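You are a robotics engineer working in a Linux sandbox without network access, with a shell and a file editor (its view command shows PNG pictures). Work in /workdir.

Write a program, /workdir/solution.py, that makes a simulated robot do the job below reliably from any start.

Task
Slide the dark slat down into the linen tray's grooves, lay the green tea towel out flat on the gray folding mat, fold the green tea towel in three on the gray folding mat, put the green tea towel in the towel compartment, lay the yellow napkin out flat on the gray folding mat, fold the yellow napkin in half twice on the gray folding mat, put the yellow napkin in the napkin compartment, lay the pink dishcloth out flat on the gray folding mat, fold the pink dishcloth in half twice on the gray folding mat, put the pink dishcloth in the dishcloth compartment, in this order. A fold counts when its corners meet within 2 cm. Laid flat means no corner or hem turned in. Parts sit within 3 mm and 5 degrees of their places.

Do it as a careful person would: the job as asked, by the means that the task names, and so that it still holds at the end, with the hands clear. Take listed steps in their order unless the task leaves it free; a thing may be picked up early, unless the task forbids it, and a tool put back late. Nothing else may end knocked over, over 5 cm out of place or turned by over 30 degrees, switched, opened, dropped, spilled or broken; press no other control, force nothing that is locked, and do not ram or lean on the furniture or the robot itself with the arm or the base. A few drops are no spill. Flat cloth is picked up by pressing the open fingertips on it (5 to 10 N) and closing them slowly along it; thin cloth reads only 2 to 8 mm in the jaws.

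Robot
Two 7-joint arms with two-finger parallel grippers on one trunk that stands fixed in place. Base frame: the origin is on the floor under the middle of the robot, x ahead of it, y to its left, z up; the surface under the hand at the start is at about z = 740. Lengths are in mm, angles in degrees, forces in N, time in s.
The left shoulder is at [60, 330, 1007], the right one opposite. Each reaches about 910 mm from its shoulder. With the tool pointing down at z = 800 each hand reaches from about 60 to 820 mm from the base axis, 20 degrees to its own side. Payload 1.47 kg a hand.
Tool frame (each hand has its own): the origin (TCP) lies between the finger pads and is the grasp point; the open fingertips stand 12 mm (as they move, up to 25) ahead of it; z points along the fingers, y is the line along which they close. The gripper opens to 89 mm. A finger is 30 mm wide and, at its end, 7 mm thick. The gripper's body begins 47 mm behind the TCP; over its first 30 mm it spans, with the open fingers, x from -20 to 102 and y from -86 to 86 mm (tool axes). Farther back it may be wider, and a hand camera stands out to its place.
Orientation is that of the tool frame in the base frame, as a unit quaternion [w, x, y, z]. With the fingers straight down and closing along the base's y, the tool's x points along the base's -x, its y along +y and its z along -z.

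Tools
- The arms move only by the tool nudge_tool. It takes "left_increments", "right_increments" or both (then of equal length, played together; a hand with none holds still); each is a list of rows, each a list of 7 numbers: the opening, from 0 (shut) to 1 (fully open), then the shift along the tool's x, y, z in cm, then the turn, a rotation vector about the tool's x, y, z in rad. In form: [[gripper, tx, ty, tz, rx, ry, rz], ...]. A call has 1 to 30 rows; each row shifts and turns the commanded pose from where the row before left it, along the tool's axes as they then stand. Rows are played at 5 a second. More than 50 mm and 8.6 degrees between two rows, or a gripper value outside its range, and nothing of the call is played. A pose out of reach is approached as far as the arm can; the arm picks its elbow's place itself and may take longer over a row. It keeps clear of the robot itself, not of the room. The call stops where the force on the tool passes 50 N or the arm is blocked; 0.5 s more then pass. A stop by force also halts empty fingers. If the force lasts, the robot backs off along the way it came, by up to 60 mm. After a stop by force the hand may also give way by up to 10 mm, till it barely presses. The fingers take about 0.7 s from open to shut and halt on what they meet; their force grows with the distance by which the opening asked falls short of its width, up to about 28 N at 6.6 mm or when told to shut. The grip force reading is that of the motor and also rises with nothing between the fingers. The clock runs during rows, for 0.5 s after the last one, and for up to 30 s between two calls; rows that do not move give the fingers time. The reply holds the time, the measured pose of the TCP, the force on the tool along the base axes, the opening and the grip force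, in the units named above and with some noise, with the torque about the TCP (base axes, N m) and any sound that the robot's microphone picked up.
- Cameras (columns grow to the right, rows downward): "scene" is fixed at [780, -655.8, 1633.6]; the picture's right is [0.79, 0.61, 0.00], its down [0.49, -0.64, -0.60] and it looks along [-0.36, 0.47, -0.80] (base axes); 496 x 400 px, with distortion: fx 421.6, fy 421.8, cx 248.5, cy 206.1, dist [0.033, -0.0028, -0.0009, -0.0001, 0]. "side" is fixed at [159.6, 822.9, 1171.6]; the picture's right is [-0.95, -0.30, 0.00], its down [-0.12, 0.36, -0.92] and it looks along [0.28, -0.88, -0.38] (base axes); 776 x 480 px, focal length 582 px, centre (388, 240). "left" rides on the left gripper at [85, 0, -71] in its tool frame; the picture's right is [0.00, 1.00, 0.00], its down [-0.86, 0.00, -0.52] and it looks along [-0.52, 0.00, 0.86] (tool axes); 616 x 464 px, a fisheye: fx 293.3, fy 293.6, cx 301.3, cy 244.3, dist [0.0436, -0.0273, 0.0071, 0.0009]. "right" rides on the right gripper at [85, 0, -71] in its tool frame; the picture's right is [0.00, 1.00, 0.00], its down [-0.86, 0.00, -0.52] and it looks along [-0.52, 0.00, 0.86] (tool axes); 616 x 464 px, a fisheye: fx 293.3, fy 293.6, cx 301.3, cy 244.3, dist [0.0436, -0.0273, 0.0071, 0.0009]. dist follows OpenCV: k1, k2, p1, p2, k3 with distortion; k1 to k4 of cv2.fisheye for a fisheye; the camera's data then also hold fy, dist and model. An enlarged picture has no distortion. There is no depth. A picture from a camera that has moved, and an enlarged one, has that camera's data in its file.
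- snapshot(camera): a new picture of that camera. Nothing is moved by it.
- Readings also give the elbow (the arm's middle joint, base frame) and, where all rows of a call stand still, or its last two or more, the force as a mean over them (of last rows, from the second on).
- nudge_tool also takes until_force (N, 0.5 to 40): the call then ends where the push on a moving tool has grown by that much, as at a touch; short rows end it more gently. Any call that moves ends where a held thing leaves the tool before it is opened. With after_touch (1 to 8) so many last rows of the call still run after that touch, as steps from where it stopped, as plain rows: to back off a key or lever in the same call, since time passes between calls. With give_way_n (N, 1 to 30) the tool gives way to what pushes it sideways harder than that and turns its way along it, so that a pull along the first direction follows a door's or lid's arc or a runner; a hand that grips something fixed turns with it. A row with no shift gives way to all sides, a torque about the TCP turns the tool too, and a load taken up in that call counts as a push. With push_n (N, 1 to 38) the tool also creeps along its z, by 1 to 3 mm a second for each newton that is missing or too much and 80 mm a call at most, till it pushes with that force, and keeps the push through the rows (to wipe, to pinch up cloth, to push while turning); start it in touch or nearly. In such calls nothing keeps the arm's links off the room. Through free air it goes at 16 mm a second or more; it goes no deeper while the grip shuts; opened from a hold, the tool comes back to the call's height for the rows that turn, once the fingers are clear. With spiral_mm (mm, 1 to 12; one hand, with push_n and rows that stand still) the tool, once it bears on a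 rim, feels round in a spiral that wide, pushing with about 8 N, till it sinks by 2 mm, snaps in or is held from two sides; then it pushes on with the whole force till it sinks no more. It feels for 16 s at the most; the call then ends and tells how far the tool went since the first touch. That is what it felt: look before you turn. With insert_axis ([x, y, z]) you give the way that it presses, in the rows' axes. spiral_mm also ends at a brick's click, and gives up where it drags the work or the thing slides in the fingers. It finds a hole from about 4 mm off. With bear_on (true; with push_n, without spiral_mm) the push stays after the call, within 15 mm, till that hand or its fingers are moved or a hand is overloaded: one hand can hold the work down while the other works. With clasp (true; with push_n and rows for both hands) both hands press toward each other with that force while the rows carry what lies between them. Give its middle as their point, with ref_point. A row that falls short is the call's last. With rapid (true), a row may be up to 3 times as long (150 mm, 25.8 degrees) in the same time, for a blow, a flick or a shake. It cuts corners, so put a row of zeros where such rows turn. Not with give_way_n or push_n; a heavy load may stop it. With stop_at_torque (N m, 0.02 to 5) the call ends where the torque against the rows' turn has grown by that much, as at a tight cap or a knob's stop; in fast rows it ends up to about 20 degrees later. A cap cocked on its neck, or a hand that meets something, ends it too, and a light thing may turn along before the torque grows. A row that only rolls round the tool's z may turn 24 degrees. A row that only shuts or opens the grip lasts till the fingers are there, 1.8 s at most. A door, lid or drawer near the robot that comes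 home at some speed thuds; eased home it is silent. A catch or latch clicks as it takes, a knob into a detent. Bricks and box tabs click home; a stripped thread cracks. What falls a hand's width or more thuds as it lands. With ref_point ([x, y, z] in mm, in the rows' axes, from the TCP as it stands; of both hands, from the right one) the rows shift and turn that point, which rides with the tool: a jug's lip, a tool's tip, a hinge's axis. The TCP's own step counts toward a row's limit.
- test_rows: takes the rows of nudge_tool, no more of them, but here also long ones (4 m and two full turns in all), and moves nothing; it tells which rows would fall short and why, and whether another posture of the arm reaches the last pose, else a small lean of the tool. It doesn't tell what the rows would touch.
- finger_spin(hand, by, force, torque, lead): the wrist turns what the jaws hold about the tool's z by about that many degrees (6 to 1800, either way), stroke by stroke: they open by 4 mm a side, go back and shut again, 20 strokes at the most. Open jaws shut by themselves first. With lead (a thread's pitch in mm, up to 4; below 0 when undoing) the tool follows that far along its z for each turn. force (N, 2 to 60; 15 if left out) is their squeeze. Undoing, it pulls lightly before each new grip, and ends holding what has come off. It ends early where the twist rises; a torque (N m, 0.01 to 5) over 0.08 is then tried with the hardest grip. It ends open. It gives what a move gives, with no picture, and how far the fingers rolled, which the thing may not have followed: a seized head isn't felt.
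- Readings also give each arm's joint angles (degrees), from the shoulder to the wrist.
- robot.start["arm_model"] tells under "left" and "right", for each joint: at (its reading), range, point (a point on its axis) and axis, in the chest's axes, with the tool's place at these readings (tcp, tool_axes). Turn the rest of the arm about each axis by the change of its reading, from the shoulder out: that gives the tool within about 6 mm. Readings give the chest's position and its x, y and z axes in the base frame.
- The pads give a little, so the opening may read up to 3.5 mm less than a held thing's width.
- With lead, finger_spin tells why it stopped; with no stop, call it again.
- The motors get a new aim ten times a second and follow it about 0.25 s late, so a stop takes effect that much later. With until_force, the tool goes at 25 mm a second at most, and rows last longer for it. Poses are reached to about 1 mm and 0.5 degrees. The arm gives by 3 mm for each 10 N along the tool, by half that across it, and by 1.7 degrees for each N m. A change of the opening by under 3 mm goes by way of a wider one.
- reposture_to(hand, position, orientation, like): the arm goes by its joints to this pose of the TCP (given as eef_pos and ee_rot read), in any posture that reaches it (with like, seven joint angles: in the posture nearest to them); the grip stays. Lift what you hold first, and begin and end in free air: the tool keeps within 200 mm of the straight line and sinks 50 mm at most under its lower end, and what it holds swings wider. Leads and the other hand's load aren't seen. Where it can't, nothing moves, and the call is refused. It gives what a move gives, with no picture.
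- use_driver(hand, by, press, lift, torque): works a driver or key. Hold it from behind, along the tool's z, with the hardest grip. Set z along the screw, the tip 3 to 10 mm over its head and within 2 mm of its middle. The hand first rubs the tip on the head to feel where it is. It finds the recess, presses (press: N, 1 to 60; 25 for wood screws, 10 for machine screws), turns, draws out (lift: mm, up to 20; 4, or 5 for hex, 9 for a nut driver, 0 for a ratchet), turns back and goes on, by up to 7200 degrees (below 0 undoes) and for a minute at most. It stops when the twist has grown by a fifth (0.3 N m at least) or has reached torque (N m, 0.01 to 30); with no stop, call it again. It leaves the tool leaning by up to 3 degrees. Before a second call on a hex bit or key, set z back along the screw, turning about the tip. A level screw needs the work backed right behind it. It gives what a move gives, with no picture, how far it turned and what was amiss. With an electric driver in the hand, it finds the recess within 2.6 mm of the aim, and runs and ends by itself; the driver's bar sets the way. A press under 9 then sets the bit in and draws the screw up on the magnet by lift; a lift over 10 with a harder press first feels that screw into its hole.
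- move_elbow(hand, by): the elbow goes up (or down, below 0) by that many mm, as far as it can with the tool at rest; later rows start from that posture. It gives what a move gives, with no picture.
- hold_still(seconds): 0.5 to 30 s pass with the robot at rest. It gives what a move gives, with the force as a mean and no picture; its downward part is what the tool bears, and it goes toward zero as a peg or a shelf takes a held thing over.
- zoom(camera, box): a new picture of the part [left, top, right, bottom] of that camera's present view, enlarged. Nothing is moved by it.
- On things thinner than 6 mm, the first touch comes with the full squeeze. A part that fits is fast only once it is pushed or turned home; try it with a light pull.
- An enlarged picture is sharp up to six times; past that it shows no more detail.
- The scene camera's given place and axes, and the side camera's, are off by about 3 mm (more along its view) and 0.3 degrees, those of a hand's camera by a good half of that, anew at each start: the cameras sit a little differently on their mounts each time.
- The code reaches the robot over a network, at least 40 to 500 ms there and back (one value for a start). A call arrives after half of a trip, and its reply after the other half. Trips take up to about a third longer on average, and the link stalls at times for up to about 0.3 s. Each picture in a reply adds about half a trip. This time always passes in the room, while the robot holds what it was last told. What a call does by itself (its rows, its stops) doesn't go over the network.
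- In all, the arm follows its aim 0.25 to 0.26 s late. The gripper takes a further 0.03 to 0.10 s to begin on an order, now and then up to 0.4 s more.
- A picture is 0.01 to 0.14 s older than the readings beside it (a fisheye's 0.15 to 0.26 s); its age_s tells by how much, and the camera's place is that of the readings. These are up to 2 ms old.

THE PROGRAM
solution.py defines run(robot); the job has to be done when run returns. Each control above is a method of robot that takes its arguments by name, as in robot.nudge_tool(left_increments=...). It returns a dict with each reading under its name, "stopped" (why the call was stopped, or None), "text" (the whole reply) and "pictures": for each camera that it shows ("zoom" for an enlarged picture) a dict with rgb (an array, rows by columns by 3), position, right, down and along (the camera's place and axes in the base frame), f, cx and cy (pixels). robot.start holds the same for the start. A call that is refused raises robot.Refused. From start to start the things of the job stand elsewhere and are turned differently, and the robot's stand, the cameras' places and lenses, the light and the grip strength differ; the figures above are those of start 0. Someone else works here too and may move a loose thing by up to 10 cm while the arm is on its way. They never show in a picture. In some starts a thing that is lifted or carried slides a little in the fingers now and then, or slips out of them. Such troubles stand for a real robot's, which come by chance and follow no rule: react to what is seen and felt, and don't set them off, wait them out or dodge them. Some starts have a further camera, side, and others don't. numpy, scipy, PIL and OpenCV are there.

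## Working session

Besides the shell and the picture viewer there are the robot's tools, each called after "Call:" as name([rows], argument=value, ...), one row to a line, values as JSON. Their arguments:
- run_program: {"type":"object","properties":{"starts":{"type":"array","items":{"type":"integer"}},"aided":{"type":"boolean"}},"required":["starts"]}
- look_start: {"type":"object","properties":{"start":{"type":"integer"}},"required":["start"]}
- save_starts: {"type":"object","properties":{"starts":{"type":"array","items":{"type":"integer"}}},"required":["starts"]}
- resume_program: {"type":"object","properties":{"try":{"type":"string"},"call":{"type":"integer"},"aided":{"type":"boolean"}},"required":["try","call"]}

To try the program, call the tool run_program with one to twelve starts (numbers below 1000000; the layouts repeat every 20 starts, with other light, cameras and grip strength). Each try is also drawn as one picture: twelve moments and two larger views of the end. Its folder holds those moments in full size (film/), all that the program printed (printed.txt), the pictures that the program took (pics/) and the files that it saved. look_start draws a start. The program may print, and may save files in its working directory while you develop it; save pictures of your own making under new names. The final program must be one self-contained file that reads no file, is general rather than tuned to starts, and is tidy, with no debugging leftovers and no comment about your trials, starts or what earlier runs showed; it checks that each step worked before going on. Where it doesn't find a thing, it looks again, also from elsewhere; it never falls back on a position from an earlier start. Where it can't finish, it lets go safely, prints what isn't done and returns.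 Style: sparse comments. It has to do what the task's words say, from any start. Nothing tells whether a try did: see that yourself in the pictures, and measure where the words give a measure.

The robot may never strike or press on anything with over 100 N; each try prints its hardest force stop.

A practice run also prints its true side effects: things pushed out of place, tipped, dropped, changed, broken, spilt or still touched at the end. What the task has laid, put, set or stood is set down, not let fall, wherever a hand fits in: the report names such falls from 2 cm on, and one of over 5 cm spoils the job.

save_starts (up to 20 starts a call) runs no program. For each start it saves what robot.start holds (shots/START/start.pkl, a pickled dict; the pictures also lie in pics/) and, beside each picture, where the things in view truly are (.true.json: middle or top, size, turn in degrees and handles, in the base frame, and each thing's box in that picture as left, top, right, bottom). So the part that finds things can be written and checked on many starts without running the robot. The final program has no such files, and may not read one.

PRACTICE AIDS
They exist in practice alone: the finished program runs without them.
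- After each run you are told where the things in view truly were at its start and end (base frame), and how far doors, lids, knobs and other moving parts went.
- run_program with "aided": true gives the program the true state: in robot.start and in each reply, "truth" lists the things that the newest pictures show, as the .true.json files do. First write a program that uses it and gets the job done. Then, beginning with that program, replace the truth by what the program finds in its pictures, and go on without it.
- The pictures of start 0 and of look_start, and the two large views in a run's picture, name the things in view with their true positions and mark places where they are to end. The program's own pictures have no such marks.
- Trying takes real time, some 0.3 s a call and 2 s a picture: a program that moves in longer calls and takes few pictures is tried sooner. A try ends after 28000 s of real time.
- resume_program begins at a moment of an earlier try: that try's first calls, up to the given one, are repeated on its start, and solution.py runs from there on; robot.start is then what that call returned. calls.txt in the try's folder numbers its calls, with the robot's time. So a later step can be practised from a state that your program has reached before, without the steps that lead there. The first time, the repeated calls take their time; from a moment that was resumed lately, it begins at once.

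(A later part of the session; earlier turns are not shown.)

```bash
cd /workdir; cat dev/p7_cloth.py
```

```text
class Stage(NamedTuple):
    """A step, and the size that it leaves, across and along the mat, with how far each may be under and over."""
    step: object
    deep: tuple
    wide: tuple


class Cloth:
    """One cloth's way from its heap over the mat into its compartment."""
    FLAP, SWEEP = 12.0, 10.0  # cloth left outside a pinch on a hem, and the inward sweep that turns it out
    PLEAT, HEM = 36.0, 15.0  # cloth gathered along a hem, and how far from the hem
    BITE, DRAG = 48.0, 8.0  # cloth gathered across a layered edge, and how far letting go draws it on

    def __init__(self, bench, name):
        self.bench, self.rig, self.mat, self.name = bench, bench.rig, bench.mat, name
        self.fingers = Fingers(bench)
        self.length, self.width = CLOTHS[name]
        self.oblong = self.length > self.width
        self.middle = float(np.clip(self.mat.local([self.mat.xy[0], 0.0])[1], -90, 90))  # where both arms reach alike
        self.stages = self.stages_for(self.width, self.length)
        self.place = None  # where to look for it
        self.let_go = None  # where the two hands last let go of it
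        self.areas = []  # what it covered before each lay with two hands since it was last trailed
        self.mends = 0  # lays that left it nearly flat
        self.tried = []  # corners that were wiped since the last lay

    def stages_for(self, deep, wide):
        """Layers that miss each other make the outline larger than a true fold's; a pleat only makes it smaller."""
        if self.oblong:
            return [Stage(self.fold_in_three, (deep, -17, 18), (wide / 3, -17, 10)),
                    Stage(self.stow, (wide / 3, -19, 15), (deep, -26, 18))]
        half = (deep + wide) / 4
        return [Stage(self.halve, (2 * half, -17, 16), (half, -17, 9)),
                Stage(self.quarter, (half, -14, 9), (half, -17, 13)),
                Stage(self.rehang, (half, -26, 10), (half, -17, 14)),
                Stage(self.stow, (half, -26, 13), (half, -19, 15))]

    def put_away(self):
        """Works till the cloth lies folded in its compartment; every step is checked and redone if need be."""
        expected, setbacks = [0], 0
        for _ in range(80):
            try:
                shape = self.look()
                done = next((n for n in expected if self.has_reached(shape, n)), None)
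                log("STATE", self.name, done, round(self.rig.last["time_s"]))  # DEV
                if done == len(self.stages):
                    self.save("STOWED")  # DEV
                    return True
                if done is not None or len(expected) > 1: self.close_up(shape)  # DEV
                if self.rig.last["time_s"] > DEV_LIMIT: break  # DEV
                expected = [done or 0, 0]
                if done is None:
                    expected = [0]  # DEV
                    self.flatten(shape)
                else:
                    if done == 0:
                        sides = self.sides(shape)
                        self.stages = self.stages_for(sides[:2].mean(), sides[2:].mean())
                    self.mends, self.areas, self.tried, self.let_go = 0, [], [], None
                    self.stages[done].step(shape)
                    expected.insert(0, done + 1)
                setbacks = 0
            except Setback as e:
                log("SETBACK", e); print(round(self.rig.last["time_s"]), self.name, str(e)[:70])  # DEV
                self.put_down()
                setbacks += 1
                if setbacks == 6:
                    break
        return False

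    def look(self):
        bench, rig = self.bench, self.rig
        for attempt in range(4):
            if self.place is None:
                bench.overview(attempt)
                masks = [(plan.cloth_mask(self.name), plan) for plan in bench.plans]
                mask, plan = max(masks, key=lambda m: m[0].sum())
                if not mask.any():
                    continue
                self.place = plan.place(ndimage.center_of_mass(mask))
            hand = "left" if self.place[1] > 60 else "right"
            rig.travel({hand: bench.above(hand, self.place), OTHER[hand]: bench.parked(OTHER[hand])}, rest=1)
            view = bench.view(hand)
            for h in HANDS:
                rig.tidy_arm(h)
            plan = Plan(view, self.place + [30, 0], (460, 680), MAT_Z + 2)
            mask = plan.cloth_mask(self.name)
            self.shot = plan, hand, view[0]  # DEV
            if not mask.any():
                self.place = None
                continue
            shape = Shape(plan, mask)
            log("LOOK", self.name, "area", shape.area, shape.whole, shape.quad.lengths.round(), "misfit %.1f" % shape.quad.misfit, shape.quad.gaps[:, 0].round(), shape.quad.centre.round(), "yaw %.0f" % wrap(bearing(shape.quad.sides[0]), 90))  # DEV
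            if shape.whole and dist(shape.centre, self.place) < 190 or attempt > 1:
                bench.recheck_tray(view)
                return shape
            self.place = shape.centre
        raise Setback("the cloth is not in sight")

    def sides(self, shape):
        """The lengths of the outline's two sides across the mat and of its two sides along it."""
        c = shape.quad.facing(self.mat.yaw)
        return np.linalg.norm(c[[0, 1, 0, 2]] - c[[3, 2, 1, 3]], axis=1)

    def is_full(self, shape):
        excess = self.sides(shape) - np.repeat([self.width, self.length], 2)
        scale = np.clip(max(excess[:2].mean(), excess[2:].mean()), -3, 3)
        return excess.min() > scale - 9 and excess.max() < 15 and shape.area > 0.92 * self.length * self.width

    def has_reached(self, shape, stage):
        """Whether the cloth lies as it should after so many steps; none is flat."""
        quad = shape.quad
        if not stage:
            allowed = 10 + max(self.mends - 2, 0) ** 2 / 2
            return self.is_full(shape) and max(quad.misfit, quad.ears.max()) < allowed \
                and self.mat.covers(quad.corners, 10).all()
        size, under, over = np.repeat(self.stages[stage - 1][1:], 2, axis=0).T
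        excess = self.sides(shape) - size
        log("EXCESS", stage, excess.round(1))  # DEV
        if stage == len(self.stages):
            placed = self.bench.compartment(self.name).covers(shape.line, 4).all()
        else:
            placed = self.mat.covers(quad.corners, 16).all()
        return placed and quad.misfit < 14 and (under < excess).all() and (excess < over).all()

    def put_down(self):
        """Lays on the mat whatever still hangs from a hand, and frees the hands."""
        rig = self.rig
        self.let_go = None
        holding = [h for h in HANDS if rig.aim[h].w < 1 and rig.width(h) > 0.6 and rig.aim[h].z > RIM_Z + 15]
        try:
            if holding:
                return self.trail_from(max(holding, key=lambda h: rig.aim[h].x))
        except Setback:
            for h in holding:
                rig.move({h: rig.aim[h].but(xy=self.mat.xy, z=MAT_Z + 60)} if rig.width(h) > 0.6 else {h: rig.aim[h]})
        self.bench.withdraw()

    # Laying flat

    def flatten(self, shape):
        self.place = self.mat.xy
        share, ear, corner = shape.area / (self.length * self.width), *max(zip(shape.quad.ears, shape.quad.corners.tolist()))
        tries = sum(dist(corner, before) < 60 for before in self.tried)
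        if self.is_full(shape) and 10 <= ear < 38 and tries < 2:
            self.tried.append(corner)
            return self.turn_out(shape, np.array(corner), ear)
        self.mends += share > 0.88
        stuck = len(self.areas) > 1 and share < min(1.05 * max(self.areas[-2:]), 0.8) \
            and self.areas[-1] < 1.05 * self.areas[-2]
        pair = None
        if not stuck and self.mat.covers(shape.centre, 20):
            pair = self.best_pair(shape, [*self.pair_options(shape, share), *self.side_options(shape, share)])
        self.let_go, self.tried, self.areas = None, [], self.areas + [share] if pair else []
        self.lay_by_pair(*pair) if pair else self.drag(shape)

    def turn_out(self, shape, corner, ear):
        """Wipes a corner outward, in case its tip lies on top."""
        inward = heading(self.mat.yaw + 45 + 90 * math.floor((bearing(shape.centre - corner) - self.mat.yaw) / 90))
        reach = min(2 * ear + 22, 84)
        hold = easiest([Hold({hand: corner + inward * reach}, bearing(-inward)) for hand in HANDS], [])
        self.save("wipe %.0f" % ear, hold.spots.values())  # DEV
        (hand, grip), = hold.grips(0).items()
        self.fingers.wipe(hand, grip, -inward, reach)

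    def finger_room(self, shape, pose):
        """How far the open fingers stay from everything but this cloth."""
        ridge = heading(pose.yaw)
        prints = np.array([pose.xy + ridge * a + perp(ridge) * b * (pose.w / 2 + 8)
                           for a in (-15, 0, 15) for b in (-1, 0, 1)])
        if self.bench.tray.covers(pose.xy):
            return 10.0 if any(box.covers(prints, -7).all() for box in self.bench.compartments()) else -50.0
        return min(shape.plan.sample(shape.room, prints).min(), 5 - self.bench.overlap(pose))

    def drag(self, shape):
        """Picks the cloth up by its best corner and trails it onto the mat."""
        spots = [(0.25 + t.squareness, t.at + t.inward * (18 + self.FLAP), -t.inward) for t in shape.tips]
        for i in range(0, len(shape.line), 40):
            out = -perp(unit(shape.line[(i + 12) % len(shape.line)] - shape.line[i - 12]))
            spots.append((0.0, shape.line[i] - out * 28, out))
        options = []
        for (worth, spot, out), hand in itertools.product(spots, HANDS):
            hold = Hold({hand: spot}, bearing(out))
            strain = hold.suit([])
            if strain < math.inf and self.mat.local(spot)[0] > -155:
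                crowded = max(8 - self.finger_room(shape, hold.grips(36)[hand]), 0)
                options.append((worth - strain / 100 - crowded / 8 + SIDE[hand] * (spot[1] - self.mat.xy[1]) / 2000, hold))
        if not options:
            raise Setback("the cloth is out of reach")
        hold = max(options, key=lambda option: option[0])[1]
        self.save("drag", hold.spots.values())  # DEV
        self.fingers.pinch(hold.grips(36))
        self.rig.go(hold.poses(hold.centre, MAT_Z + 0.6 * math.hypot(self.length, self.width), hold.way))
        self.trail(hold)

    def trail_from(self, hand):
        """Lets go with the other hand and trails the cloth with this one."""
        rig, other = self.rig, OTHER[hand]
        rig.go({other: rig.aim[other].but(w=40, up=3)}, rest=2)
        rig.travel({other: self.bench.parked(other, 190).but(up=70)})
        hold = Hold({hand: rig.aim[hand].xy}, self.mat.yaw - 90 * SIDE[hand])
        hold.base[hand] = rig.aim[hand].yaw - hold.line
        self.trail(hold)

    def trail(self, hold):
        hand = hold.hands[0]
        way, hang = self.mat.yaw - 90 * SIDE[hand], math.hypot(self.length, self.width) - 30
        end = self.mat.xy + heading(way) * min(hang / 2 - 15, 205)
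        start = end - heading(way) * (hang + (10 if self.oblong else 50))
        hold.steer(start, end, way)
        self.place = self.mat.xy
        self.rig.travel({OTHER[hand]: self.bench.parked(OTHER[hand], 150)})
        self.lay(hold, self.entry(hold, start, way, hang), end, way)
        self.fingers.smooth_open({hand: heading(way)}, 44)

    def spot_at(self, tip, toward):
        """Where and along which bearing to pinch a tip whose hem should run that way."""
        k = int(np.argmax(np.dot(tip.edges, toward)))
        edge = tip.edges[k]
        if tip.squareness > 0.3 and edge @ toward > 0.85:
            return tip.at + edge * (self.PLEAT / 2 + self.FLAP) + perp(edge) * (1 - 2 * k) * self.HEM, bearing(edge)
        return tip.at + unit(tip.inward + 0.5 * toward) * (24 + self.FLAP), bearing(toward)

    def held_before(self, spots):
        return self.let_go is not None and all(np.linalg.norm(self.let_go - s, axis=1).min() < 55 for s in spots)

    def pair_options(self, shape, share):
        """Pairs of pinches: worth, spots, bearings to close along and, if they seem to span a hem, its outer side."""
        diagonal = math.hypot(self.length, self.width)
        for a, b in itertools.permutations(shape.tips, 2):
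            chord, span = unit(b.at - a.at), dist(a.at, b.at)
            spots, along = zip(self.spot_at(a, chord), self.spot_at(b, -chord))
            again = self.held_before(spots)
            k, short = int(np.argmax(np.dot(a.edges, chord))), 1 - span / self.length
            skew = wrap(bearing(a.edges[k]) - bearing(chord))
            fit = math.exp(-(short / (0.2 if short > 0 else 0.09)) ** 2 - (skew / 24) ** 2)
            mate = b.squareness * (np.dot(b.edges, -chord).max() > 0.85)
            out, worth = perp(chord) * (2 * k - 1), a.squareness * fit * (1.4 + 0.8 * mate) * (0.25 if again else 1)
            if self.oblong and worth > 0.2 and share < 0.8:
                worth *= np.clip(0.35 + 3.5 * shape.weave(a.at, b.at, -out), 0.3, 1.3)
            yield worth, spots, along, bearing(out)
            if span > 0.68 * diagonal and not again:
                # Off the diagonal, so that a square's other two corners do not come to lie on each other.
                k = int(np.argmax(a.runs))
                aside = 0 if self.oblong or a.squareness < 0.3 else min(a.runs[k] - 10, 75)
                if aside > 35:
                    spots = a.at + a.edges[k] * aside + perp(a.edges[k]) * (1 - 2 * k) * 20, spots[1]
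                yield 0.2 + 0.35 * span / diagonal + 0.1 * a.squareness + aside / 1000, spots, along, None

    def side_options(self, shape, share):
        """Pairs of pinches at the ends of the long sides of a cloth that is nearly flat."""
        for corner, side, gaps in zip(shape.quad.corners, shape.quad.sides, shape.quad.gaps):
            along, inward = unit(side), perp(unit(side))
            hem = (shape.line[np.abs((shape.line - corner) @ inward - self.HEM) < 8] - corner) @ along
            if share > 0.78 and len(hem) and abs(np.ptp(hem) - self.length + 15) < 35 and np.median(gaps) < 6:
                inset = self.PLEAT / 2 + self.FLAP
                spots = [corner + inward * self.HEM + along * end for end in (hem.min() + inset, hem.max() - inset)]
                worth = (1.1 - min(gaps.max(), 40) / 150) * (0.4 if self.held_before(spots) else 1)
                yield worth, spots, [bearing(along)] * 2, bearing(-inward)

    def best_pair(self, shape, options):
        best, choice = 0.25, None
        for worth, spots, along, out in sorted(options, key=lambda option: -option[0])[:8]:
            if worth < best or self.mat.local(spots)[:, 0].min() < -150 or dist(*spots) < 145:
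                continue
            for hold in Hold.pairs(spots, out or 0.0, along):
                hold = hold if out is not None else Hold(hold.spots, hold.line - 90, dict(zip(HANDS, [hold.line] * 2)))
                way = self.mat.yaw + 90 + hold.flip
                value = worth - hold.suit([(centre, way) for centre in self.course(hold, way, out is not None)]) / 200
                if value > best and min(self.finger_room(shape, p) for p in hold.grips(self.PLEAT).values()) > -12:
                    best, choice = value, (hold, way, out is not None)
        if choice: self.save("%.1f %d %s" % (best, choice[1], "hem" if choice[2] else "diag"), choice[0].spots.values())  # DEV
        return choice

    def course(self, hold, way, hem):
        """Where the held line starts and ends when the cloth is laid across the mat."""
        half, front = MAT_SIZE[0] / 2, self.width / 2 - self.HEM if hem else 85
        x, y = 4 if self.oblong else -3, np.clip(MAT_SIZE[1] / 2 - hold.gap / 2 - 55, 0, 60)
        if abs(wrap(way - self.mat.yaw)) < 90:
            return self.mat.at(-half - 40, y)[:2], self.mat.at(x + front, y)[:2]
        return self.mat.at(half + 39, y)[:2], self.mat.at(x - front, y)[:2]

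    def stretch(self, hold, centre, z, way, limit):
        """Moves the hands apart till the cloth between them is taut."""
        taut = self.rig.move(hold.poses(centre, z, way, gap=max(limit, hold.gap + 20)), step=6, until_force=2.5)
        hold.gap = dist(self.rig.aim["left"].xy, self.rig.aim["right"].xy) - 3
        log("STRETCH", round(hold.gap), bool(taut), self.rig.width("left"), self.rig.width("right"))  # DEV
        self.fingers.check(HANDS)

    def lay_by_pair(self, hold, way, hem):
        """Lifts the cloth by two points, stretches it and draws it across the mat."""
        rig, grips = self.rig, hold.grips(self.PLEAT)
        roomy = hold.gap > 168 + 22 * abs(heading(hold.line)[0])
        self.fingers.pinch(grips, pushes={h: hold.inward(h, p) for h, p in grips.items()} if roomy else None)
        hold.gap = dist(rig.aim["left"].xy, rig.aim["right"].xy) - 4
        z, centre = MAT_Z + self.width, self.mat.at(-6, np.clip(self.mat.local(hold.centre)[1], 0, 60))[:2]
        rig.go(track(hold.poses(hold.centre, MAT_Z + 70, hold.way), hold.poses(centre, z, way)))
        self.fingers.check(HANDS)
        self.stretch(hold, centre, z, way, math.hypot(self.length, self.width) - 60)
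        if hold.gap > self.length - 2 * self.FLAP - 36:
            hem, way, hold.flip = False, self.mat.yaw, -90
        start, end = self.course(hold, way, hem)
        ahead, hang = heading(way), self.width - 25
        at = lambda centre, height, **how: hold.poses(centre, MAT_Z + height, way, **how)
        if ahead @ self.mat.axes[:2, 0] > 0:
            entry = at(start, hang + 25, lean=-25 * ahead), at(start, hang - 35, lean=-25 * ahead)
        else:
            entry = at(start, hang + 60), at(start + ahead * 15, hang - 10)
        self.lay(hold, entry, end, way, self.SWEEP)
        self.let_go = np.array([rig.aim[h].xy for h in HANDS])
        self.spread(hold, 1 + 2 * self.SWEEP / (self.PLEAT + 6))

    def spread(self, hold, stroke=1.0, layers=1):
        """Lets go of a hem with both hands, wiping it outward."""
        self.fingers.smooth_open({h: -stroke * hold.inward(h, self.rig.aim[h]) for h in HANDS}, self.PLEAT + 6, layers)

    def entry(self, hold, start, way, hang):
        """Two stages that bring the low end of hanging cloth down on the mat, trailing."""
        return (hold.poses(start, MAT_Z + hang + 22, way),
                hold.poses(start + heading(way) * min(70, hang / 2), MAT_Z + hang - min(30, hang / 6), way))

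    def lay(self, hold, entry, end, way, sweep=0.0):
        """Draws hanging cloth down onto the mat, its low end first; a last sweep inward turns the corners out."""
        self.rig.go(entry[0], rest=1)
        self.fingers.check(hold.hands)
        low = lambda height, gap: {h: p.but(up=sag(p))
                                   for h, p in hold.poses(end, MAT_Z + height, way, gap, level=True).items()}
        last = [low(9 + sweep, None), low(5, hold.gap - 2 * sweep)] if sweep else [low(7, None)]
        self.rig.go(track(entry[1], hold.poses(end - heading(way) * 35, MAT_Z + 30 + sweep, way), *last),
                    step=[35, 40, 20, 7])

    # Folding and stowing

    def take_crease(self, shape, way, share, ridge, goals):
        """Pinches both ends of the line that lies that share of the cloth from its back; the front stays put."""
        c = shape.quad.facing(way)
        a, b = c[3] + (c[0] - c[3]) * share, c[2] + (c[1] - c[2]) * share
        along = unit(b - a)
        self.save("crease", [a, b])  # DEV
        hold = easiest(Hold.pairs([a + along * 20, b - along * 20], bearing(-perp(along))), goals)
        self.fingers.pinch(hold.grips(ridge, -1.5), pushes={h: heading(hold.way) for h in HANDS}, force=10)
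        hold.centre = hold.centre + heading(hold.way) * ridge / 2
        return hold

    def drop_crease(self, way, layers):
        self.let_go = np.array([self.rig.aim[h].xy for h in HANDS])
        self.fingers.tip_over(HANDS, way, layers)

    def fold_in_three(self, shape):
        """Carries the line a third from the back to the front edge; the cloth falls into three layers."""
        way, ridge = self.mat.yaw + 90, 44.0
        c = shape.quad.facing(way)
        front, rise = (c[0] + c[1]) / 2, self.sides(shape)[2:].mean() / 3 - ridge / 2
        hold = self.take_crease(shape, way, 1 / 3, ridge, [(front, way)])
        at = lambda on, up: hold.poses(hold.centre + heading(hold.way) * on, MAT_Z + up, hold.way)
        self.rig.go(track(at(18, 55), at(rise - 22, rise), at(rise + 8, rise + 2)), rest=1)
        self.fingers.check(HANDS)
        self.rig.go(track(at(1.5 * rise, 0.8 * rise), at(1.83 * rise, 0.4 * rise), at(2 * rise - 5, 8)), step=25, rest=1)
        self.drop_crease(hold.way, 3)

    def halve(self, shape):
        """Lifts the cloth by its middle line, so that the halves hang together, and lays it down again."""
        way, ridge = self.mat.yaw + 90, 56.0
        hang = (self.length - ridge) / 2
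        end = self.mat.at(3, self.middle + 8)[:2] + heading(way) * (hang - self.length / 4)
        start = end - heading(way) * (hang + 60)
        hold = self.take_crease(shape, self.mat.yaw, 0.5, ridge, [(start, way), (end, way)])
        at = lambda back, height, lean: hold.poses(end - heading(way) * back, MAT_Z + height, way, lean=-lean * heading(way))
        self.rig.go(hold.poses(hold.centre - heading(hold.way) * ridge / 2, MAT_Z + self.length / 2 + 10, hold.way))
        entry = self.entry(hold, start, way, hang)
        self.rig.go(entry[0], rest=1)
        self.fingers.check(HANDS)
        self.rig.go(track(entry[1], at(35, 28, 20), at(0, 9, 30)), step=[35, 40, 15], rest=1)
        self.drop_crease(way, 2)

    def take_edge(self, shape, hands, layers, goal):
        """Shoves the near edge into a ridge, which catches every layer; gives the hold and the length that is left."""
        self.BITE = VAR["bite"] if layers == 4 else 48  # DEV
        aside = 44 * (len(hands) - 1)
        edge, out, length = shape.edge(self.mat.yaw + 180, aside + 16)
        opening = self.BITE + float(np.clip(self.mat.room(edge, out) - 7, -8, 5))
        spots = [edge - out * (self.BITE - opening / 2) + perp(out) * k * aside for k in (1, -1)]
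        hold = easiest(Hold.pairs(spots, bearing(out)) if aside else [Hold({hands[0]: spots[0]}, bearing(out))], [goal])
        self.save("edge %.0f" % self.mat.room(edge, out), hold.spots.values())  # DEV
        self.fingers.pinch(hold.grips(opening, 2.0 + layers), layers, {h: -out for h in hands}, 7.5 if aside else 9)
        hold.centre = edge - out * self.BITE
        return hold, length - self.BITE

    def peel(self, hold, hang, top):
        """Two stages that lift a held edge back over the cloth till it hangs."""
        over = hold.centre - heading(hold.way) * (0.75 * hang - self.BITE / 2)
        return hold.poses(over, MAT_Z + 0.8 * hang + 20, hold.way), hold.poses(over, top, hold.way)

    def quarter(self, shape):
        """Folds the strip's near end over to its far end, short of it by what the fingers have gathered."""
        c = shape.quad.facing(self.mat.yaw)
        far, back = (c[0] + c[1]) / 2, bearing(perp(c[1] - c[0]))
        hold, _ = self.take_edge(shape, HANDS, 2, (far, back))
        pull = heading(back) * max(self.bench.overlap(Pose(*far, MAT_Z, back + 90)) + 6, 0)
        start, end = hold.centre + pull, far + pull + heading(back) * (self.BITE + 3)
        arc = [hold.poses(start + (end - start) * (1 - math.cos(t * math.pi)) / 2,
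                          MAT_Z + 9 + 4 * t + 0.45 * dist(start, end) * math.sin(t * math.pi),
                          hold.way + t * wrap(back - hold.way), level=True) for t in np.linspace(0, 1, 9)]
        self.rig.go(track(*arc), step=25, rest=1)
        self.fingers.check(HANDS)
        self.place = end
        self.fingers.tip_over(HANDS, back + 180, VAR["tip"])

    def rehang(self, shape):
        """Hangs the cloth by its new crease, so that the gathered end drops straight, and lays it down again."""
        way, end = self.mat.yaw + 180, self.mat.at(-20, self.middle)[:2]
        hold, hang = self.take_edge(shape, HANDS, 4, (end, way))
        ahead = heading(way)
        at = lambda back, height, lean: hold.poses(end - ahead * back, MAT_Z + height, way, lean=lean * ahead)
        entry = self.entry(hold, end - ahead * (hang + 55), way, hang)
        self.rig.go(track(*self.peel(hold, hang, MAT_Z + hang + 30), entry[0]), rest=1)
        self.fingers.check(HANDS)
        self.film("hang", new=True)  # DEV
        self.rig.go(track(entry[1], at(35, 30, 11), at(0, 12, 22)), step=[35, 40, 20], rest=1)
        self.film("laid")  # DEV
        self.place = end
        self.fingers.roll_out(HANDS, way, 26, VAR["stroke"])

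    def stow(self, shape):
        """Takes the folded cloth by its near edge and draws it over the rim into its compartment."""
        box = self.bench.compartment(self.name)
        hand = "left" if box.xy[1] > 60 else "right"
        if self.oblong:
            way, wall, layers, lean = box.yaw + 90, box.size[1] / 2, 3, 35
        else:
            way, wall, layers, lean = box.yaw, box.size[0] / 2, 4, 22
        hold, hang = self.take_edge(shape, [hand], layers, (box.xy, way))
        ahead, top = heading(way), RIM_Z + hang + 25
        at = lambda along, z, lean=0.0: hold.poses(box.xy + ahead * along, z, way, lean=lean * ahead)
        start, end = -wall - WALL - 8, (hang - self.BITE - self.DRAG) / 2
        self.rig.go(track(*self.peel(hold, hang, top), at(start, top)), rest=1)
        self.fingers.check(hold.hands)
        self.place = box.xy
        self.rig.go(track(at(start, top - 48), at(start + 0.65 * hang, RIM_Z + 0.6 * hang - 10),
                          at(end - 30, RIM_Z + 14, lean / 2), at(end, TRAY_FLOOR + 12, lean)), step=25, rest=1)
        self.fingers.roll_out([hand], way, 26, 12)

    def save(self, text, spots=()):  # DEV
        plan = self.shot[0]; im = np.clip(plan.rgb, 0, 255).astype(np.uint8)[:, :, ::-1].copy()  # DEV
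        for q in spots: cv2.circle(im, tuple(int(v) for v in plan.cell(q)[::-1]), 7, (0, 0, 255), 2)  # DEV
        cv2.putText(im, "%d %s" % (len(SAVED), text), (5, 50), 0, 1.4, (255, 0, 0), 3)  # DEV
        cv2.imwrite("top%02d.jpg" % len(SAVED), im); log("SAVE", len(SAVED), text); SAVED.append(text)  # DEV
        if text == "STOWED": self.close_up(None)  # DEV

    def close_up(self, shape):  # DEV
        if shape is not None and shape.area > 0.65 * self.length * self.width: return  # DEV
        at = self.place if shape is None else shape.centre; u, v = project(self.shot[2], [*at, 745]); r = 125 if self.oblong or shape is not None and shape.area > 0.35 * self.length * self.width else 70  # DEV
        z = self.rig.robot.zoom(camera=self.shot[1], box=[int(max(u - r, 0)), int(max(v - r, 0)), int(min(u + r, 615)), int(min(v + r, 463))])["pictures"]["zoom"]  # DEV
        cv2.imwrite("near%02d_%s.jpg" % (len(SAVED), "end" if shape is None else "fold"), z["rgb"][:, :, ::-1])  # DEV

    def film(self, text, new=False):  # DEV
        if new: self.frames = []  # DEV
        col = []  # DEV
        for h in HANDS:  # DEV
            z = self.rig.robot.zoom(camera=h, box=[121, 120, 481, 390])["pictures"]["zoom"]["rgb"][:, :, ::-1]  # DEV
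            z = cv2.resize(np.clip(z * (170 / np.percentile(z.max(2), 85)), 0, 255).astype(np.uint8), (400, 300), interpolation=cv2.INTER_AREA)  # DEV
            cv2.putText(z, "%s %s w%.1f" % (h[0], text, self.rig.width(h)), (4, 16), 0, 0.55, (0, 255, 255), 1); col.append(z)  # DEV
        self.frames.append(np.vstack(col)); cv2.imwrite("film%02d.jpg" % len(SAVED), np.hstack(self.frames))  # DEV
```

```bash
cd /workdir; cat dev/p6_fingers.py dev/p8_run.py
```

```text
class Fingers:
    """Ways to take hold of cloth on the bench and to let go of it."""

    def __init__(self, bench):
        self.bench, self.rig = bench, bench.rig

    def lowered(self, pose, cloth):
        return pose.but(z=self.bench.floor(pose.xy) + tip_lead(pose.w) + sag(pose) + cloth)

    def press(self, low, force, hover=True):
        """Sets the fingertips down; gives the poses at which they press with that force."""
        rig = self.rig
        if hover:
            for h in set(HANDS) - set(low):
                if dist(rig.aim[h][:3], self.bench.parked(h)[:3]) > 130:
                    rig.travel({h: self.bench.parked(h)})
            rig.travel({h: p.but(up=90) for h, p in low.items()})
        rig.go({h: [p.but(up=12), p.but(up=-0.5)] for h, p in low.items()}, step=[45, 6], rest=2)
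        return self.feel(low, force)

    def feel(self, hands, force):
        rig = self.rig
        for _ in range(4):
            light = [h for h in hands if rig.force(h)[2] < 2]
            if not light:
                break
            rig.go({h: rig.aim[h].but(up=-2 * (h in light)) for h in hands}, rest=2)
        log("PRESS", [(h, round(rig.force(h)[2], 1)) for h in hands])  # DEV
        return {h: rig.aim[h].but(up=0.3 * (rig.force(h)[2] - force)) for h in hands}

    def pinch(self, grips, layers=1, pushes=None, force=9):
        """Gathers the cloth into a ridge; with `pushes`, one finger stays put and the other shoves the cloth to it."""
        rig = self.rig
        steps = max(4, math.ceil(max(p.w for p in grips.values()) / 10))
        low = {h: self.lowered(p, (layers + 1) / 2) for h, p in self.bench.off_tray(grips).items()}

        def closing(h, p, k):
            shut, last = min(k / steps, 1), k > steps
            shift = pushes[h] * (p.w / 2 * shut + 1.2 * last) if pushes else heading(p.yaw) * 1.5 * (k % 2)
            return p.but(xy=p.xy + shift, w=p.w * (1 - (k - 1) / steps),
                         up=tip_lead(p.w * (1 - shut)) - tip_lead(p.w) + 0.8 * last)

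        for attempt in range(2):
            down = self.press(low, force, hover=not attempt)
            paths = {h: [closing(h, p, k) for k in range(1, steps + 2)] for h, p in down.items()}
            why = rig.move({h: [*path, path[-1], path[-1].but(up=8)] for h, path in paths.items()}, rest=2)
            if why and "left the tool" not in why:
                raise Setback(why)
            log("PINCH", [(h, rig.width(h)) for h in low])  # DEV
            low = {h: p.but(w=p.w + 10, xy=p.xy + (pushes[h] * 12 if pushes else 0))
                   for h, p in low.items() if rig.width(h) < 0.7}
            if not low:
                return
            low = self.bench.off_tray(low)
            rig.go({h: [rig.aim[h].but(up=12), p.but(up=12)] for h, p in low.items()}, rest=1)
        raise Setback("the fingers closed on nothing")

    def check(self, hands):
        if min(self.rig.width(h) for h in hands) < 0.6:
            raise Setback("the cloth slipped out")

    def smooth_open(self, strokes, opening, layers=1):
        """Presses the ridge down and opens; with a stroke of length 1, one finger stays put and the other wipes."""
        rig = self.rig
        rig.go({h: self.lowered(rig.aim[h], layers - 1) for h in strokes}, step=5, rest=2)
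        paths, steps = {}, max(5, math.ceil(opening / 10))
        for h, p in self.feel(strokes, 6).items():
            spare = p.z - self.lowered(p, 0).z
            path = [self.lowered(p.but(xy=p.xy + strokes[h] * w / 2, w=w), spare)
                    for w in np.linspace(0, opening, steps + 1)]
            end = path[-1].but(xy=path[-1].xy + strokes[h] * 1.5)
            paths[h] = [q.but(w=before.w) for before, q in zip(path, path[1:])] + [end, end.but(up=15), end.but(up=80)]
        rig.go(paths)

    def trimmed(self, hand):
        """The commanded pose, shifted by what the arm falls short of it."""
        aim = self.rig.aim[hand]
        return aim.but(**dict(zip("xyz", 2 * np.array(aim[:3]) - self.rig.measured(hand)[:3])))

    def tip_over(self, hands, way, layers):
        """Opens just above the cloth and moves on, so that the ridge falls that way and becomes the crease."""
        strokes = (2, 0, 12), (8, 0, 24), (20, 0, 24), (36, 2, 24), (39, 20, 24), (36, 80, 24)
        paths = {}
        for h in hands:
            p, short = self.rig.aim[h], min(self.trimmed(h).z - self.rig.aim[h].z, 4)
            paths[h] = [self.lowered(p.but(xy=p.xy + heading(way) * on, w=w), 3 + 1.5 * layers + up + 0.7 * short)
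                        for on, up, w in strokes]
        self.rig.go(paths)

    def roll_out(self, hands, way, opening, stroke):
        """Opens the leaning fingers and sweeps the lower one under the ridge, which rolls out to the edge."""
        ahead, opened = heading(way), {}
        for h in hands:
            p = self.rig.aim[h]
            level, rise = heading(p.lean @ ahead) * opening / 2
            opened[h] = p.but(xy=p.xy + ahead * level, up=rise, w=opening)
        self.rig.go(opened, least=2, rest=1)
        self.rig.go({h: [p.but(xy=p.xy + ahead * stroke, up=up) for up in (1, 70)] for h, p in opened.items()}, step=[10, 35])

    def wipe(self, hand, grip, way, length):
        """Holds the cloth down with one finger while the other wipes along it."""
        length -= max(self.bench.overlap(grip.but(xy=grip.xy + way * length / 2, w=length)) - 4, 0) * 1.4
        self.rig.travel({OTHER[hand]: self.bench.parked(OTHER[hand]), hand: grip.but(up=90)})
        self.rig.go({hand: grip.but(up=12)})
        self.smooth_open({hand: way}, max(length, 10))


NAMES = {"green": "green tea towel", "yellow": "yellow napkin", "pink": "pink dishcloth"}
SAVED, VAR, DEV_LIMIT = [], {}, 400  # DEV


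def run(robot):
    rng = np.random.default_rng(int(abs(robot.start["left_eef_pos"][0] * 10 + robot.start["pictures"]["left"]["position"][1] * 100)))  # DEV
    pick = lambda *a: a[rng.integers(len(a))]  # DEV
    VAR.update(cloth=pick("yellow", "green", "pink"), bite=pick(38, 48), stroke=pick(12, 22), tip=pick(2, 4)); log("VAR", VAR)  # DEV
    rig = Rig(robot)
    bench = Bench(rig)
    jobs = [("sliding the slat into the grooves", Slat(bench).install)]
    jobs += [("folding and putting away the " + NAMES[name], lambda name=name: Cloth(bench, name).put_away())
             for name in CLOTHS]
    jobs = {"green": jobs[1:], "yellow": jobs[2:], "pink": jobs[:1:-1]}[VAR["cloth"]]  # DEV
    try:
        bench.survey()
        while jobs and jobs[0][1]():
            print(round(rig.last["time_s"]), "done", jobs[0][0][-12:])  # DEV
            jobs.pop(0)
    except (Setback, robot.Refused) as e:
        print("Stopped:", e)
    rig.move({h: [p.but(w=max(p.w, 40), up=2), p.but(w=max(p.w, 40), z=max(p.z, 900)), bench.parked(h).but(w=FULL_OPEN)]
              for h, p in rig.aim.items()})
    jobs = jobs[:1]  # DEV
    for what, _ in jobs:
        print("Not done:", what)
```

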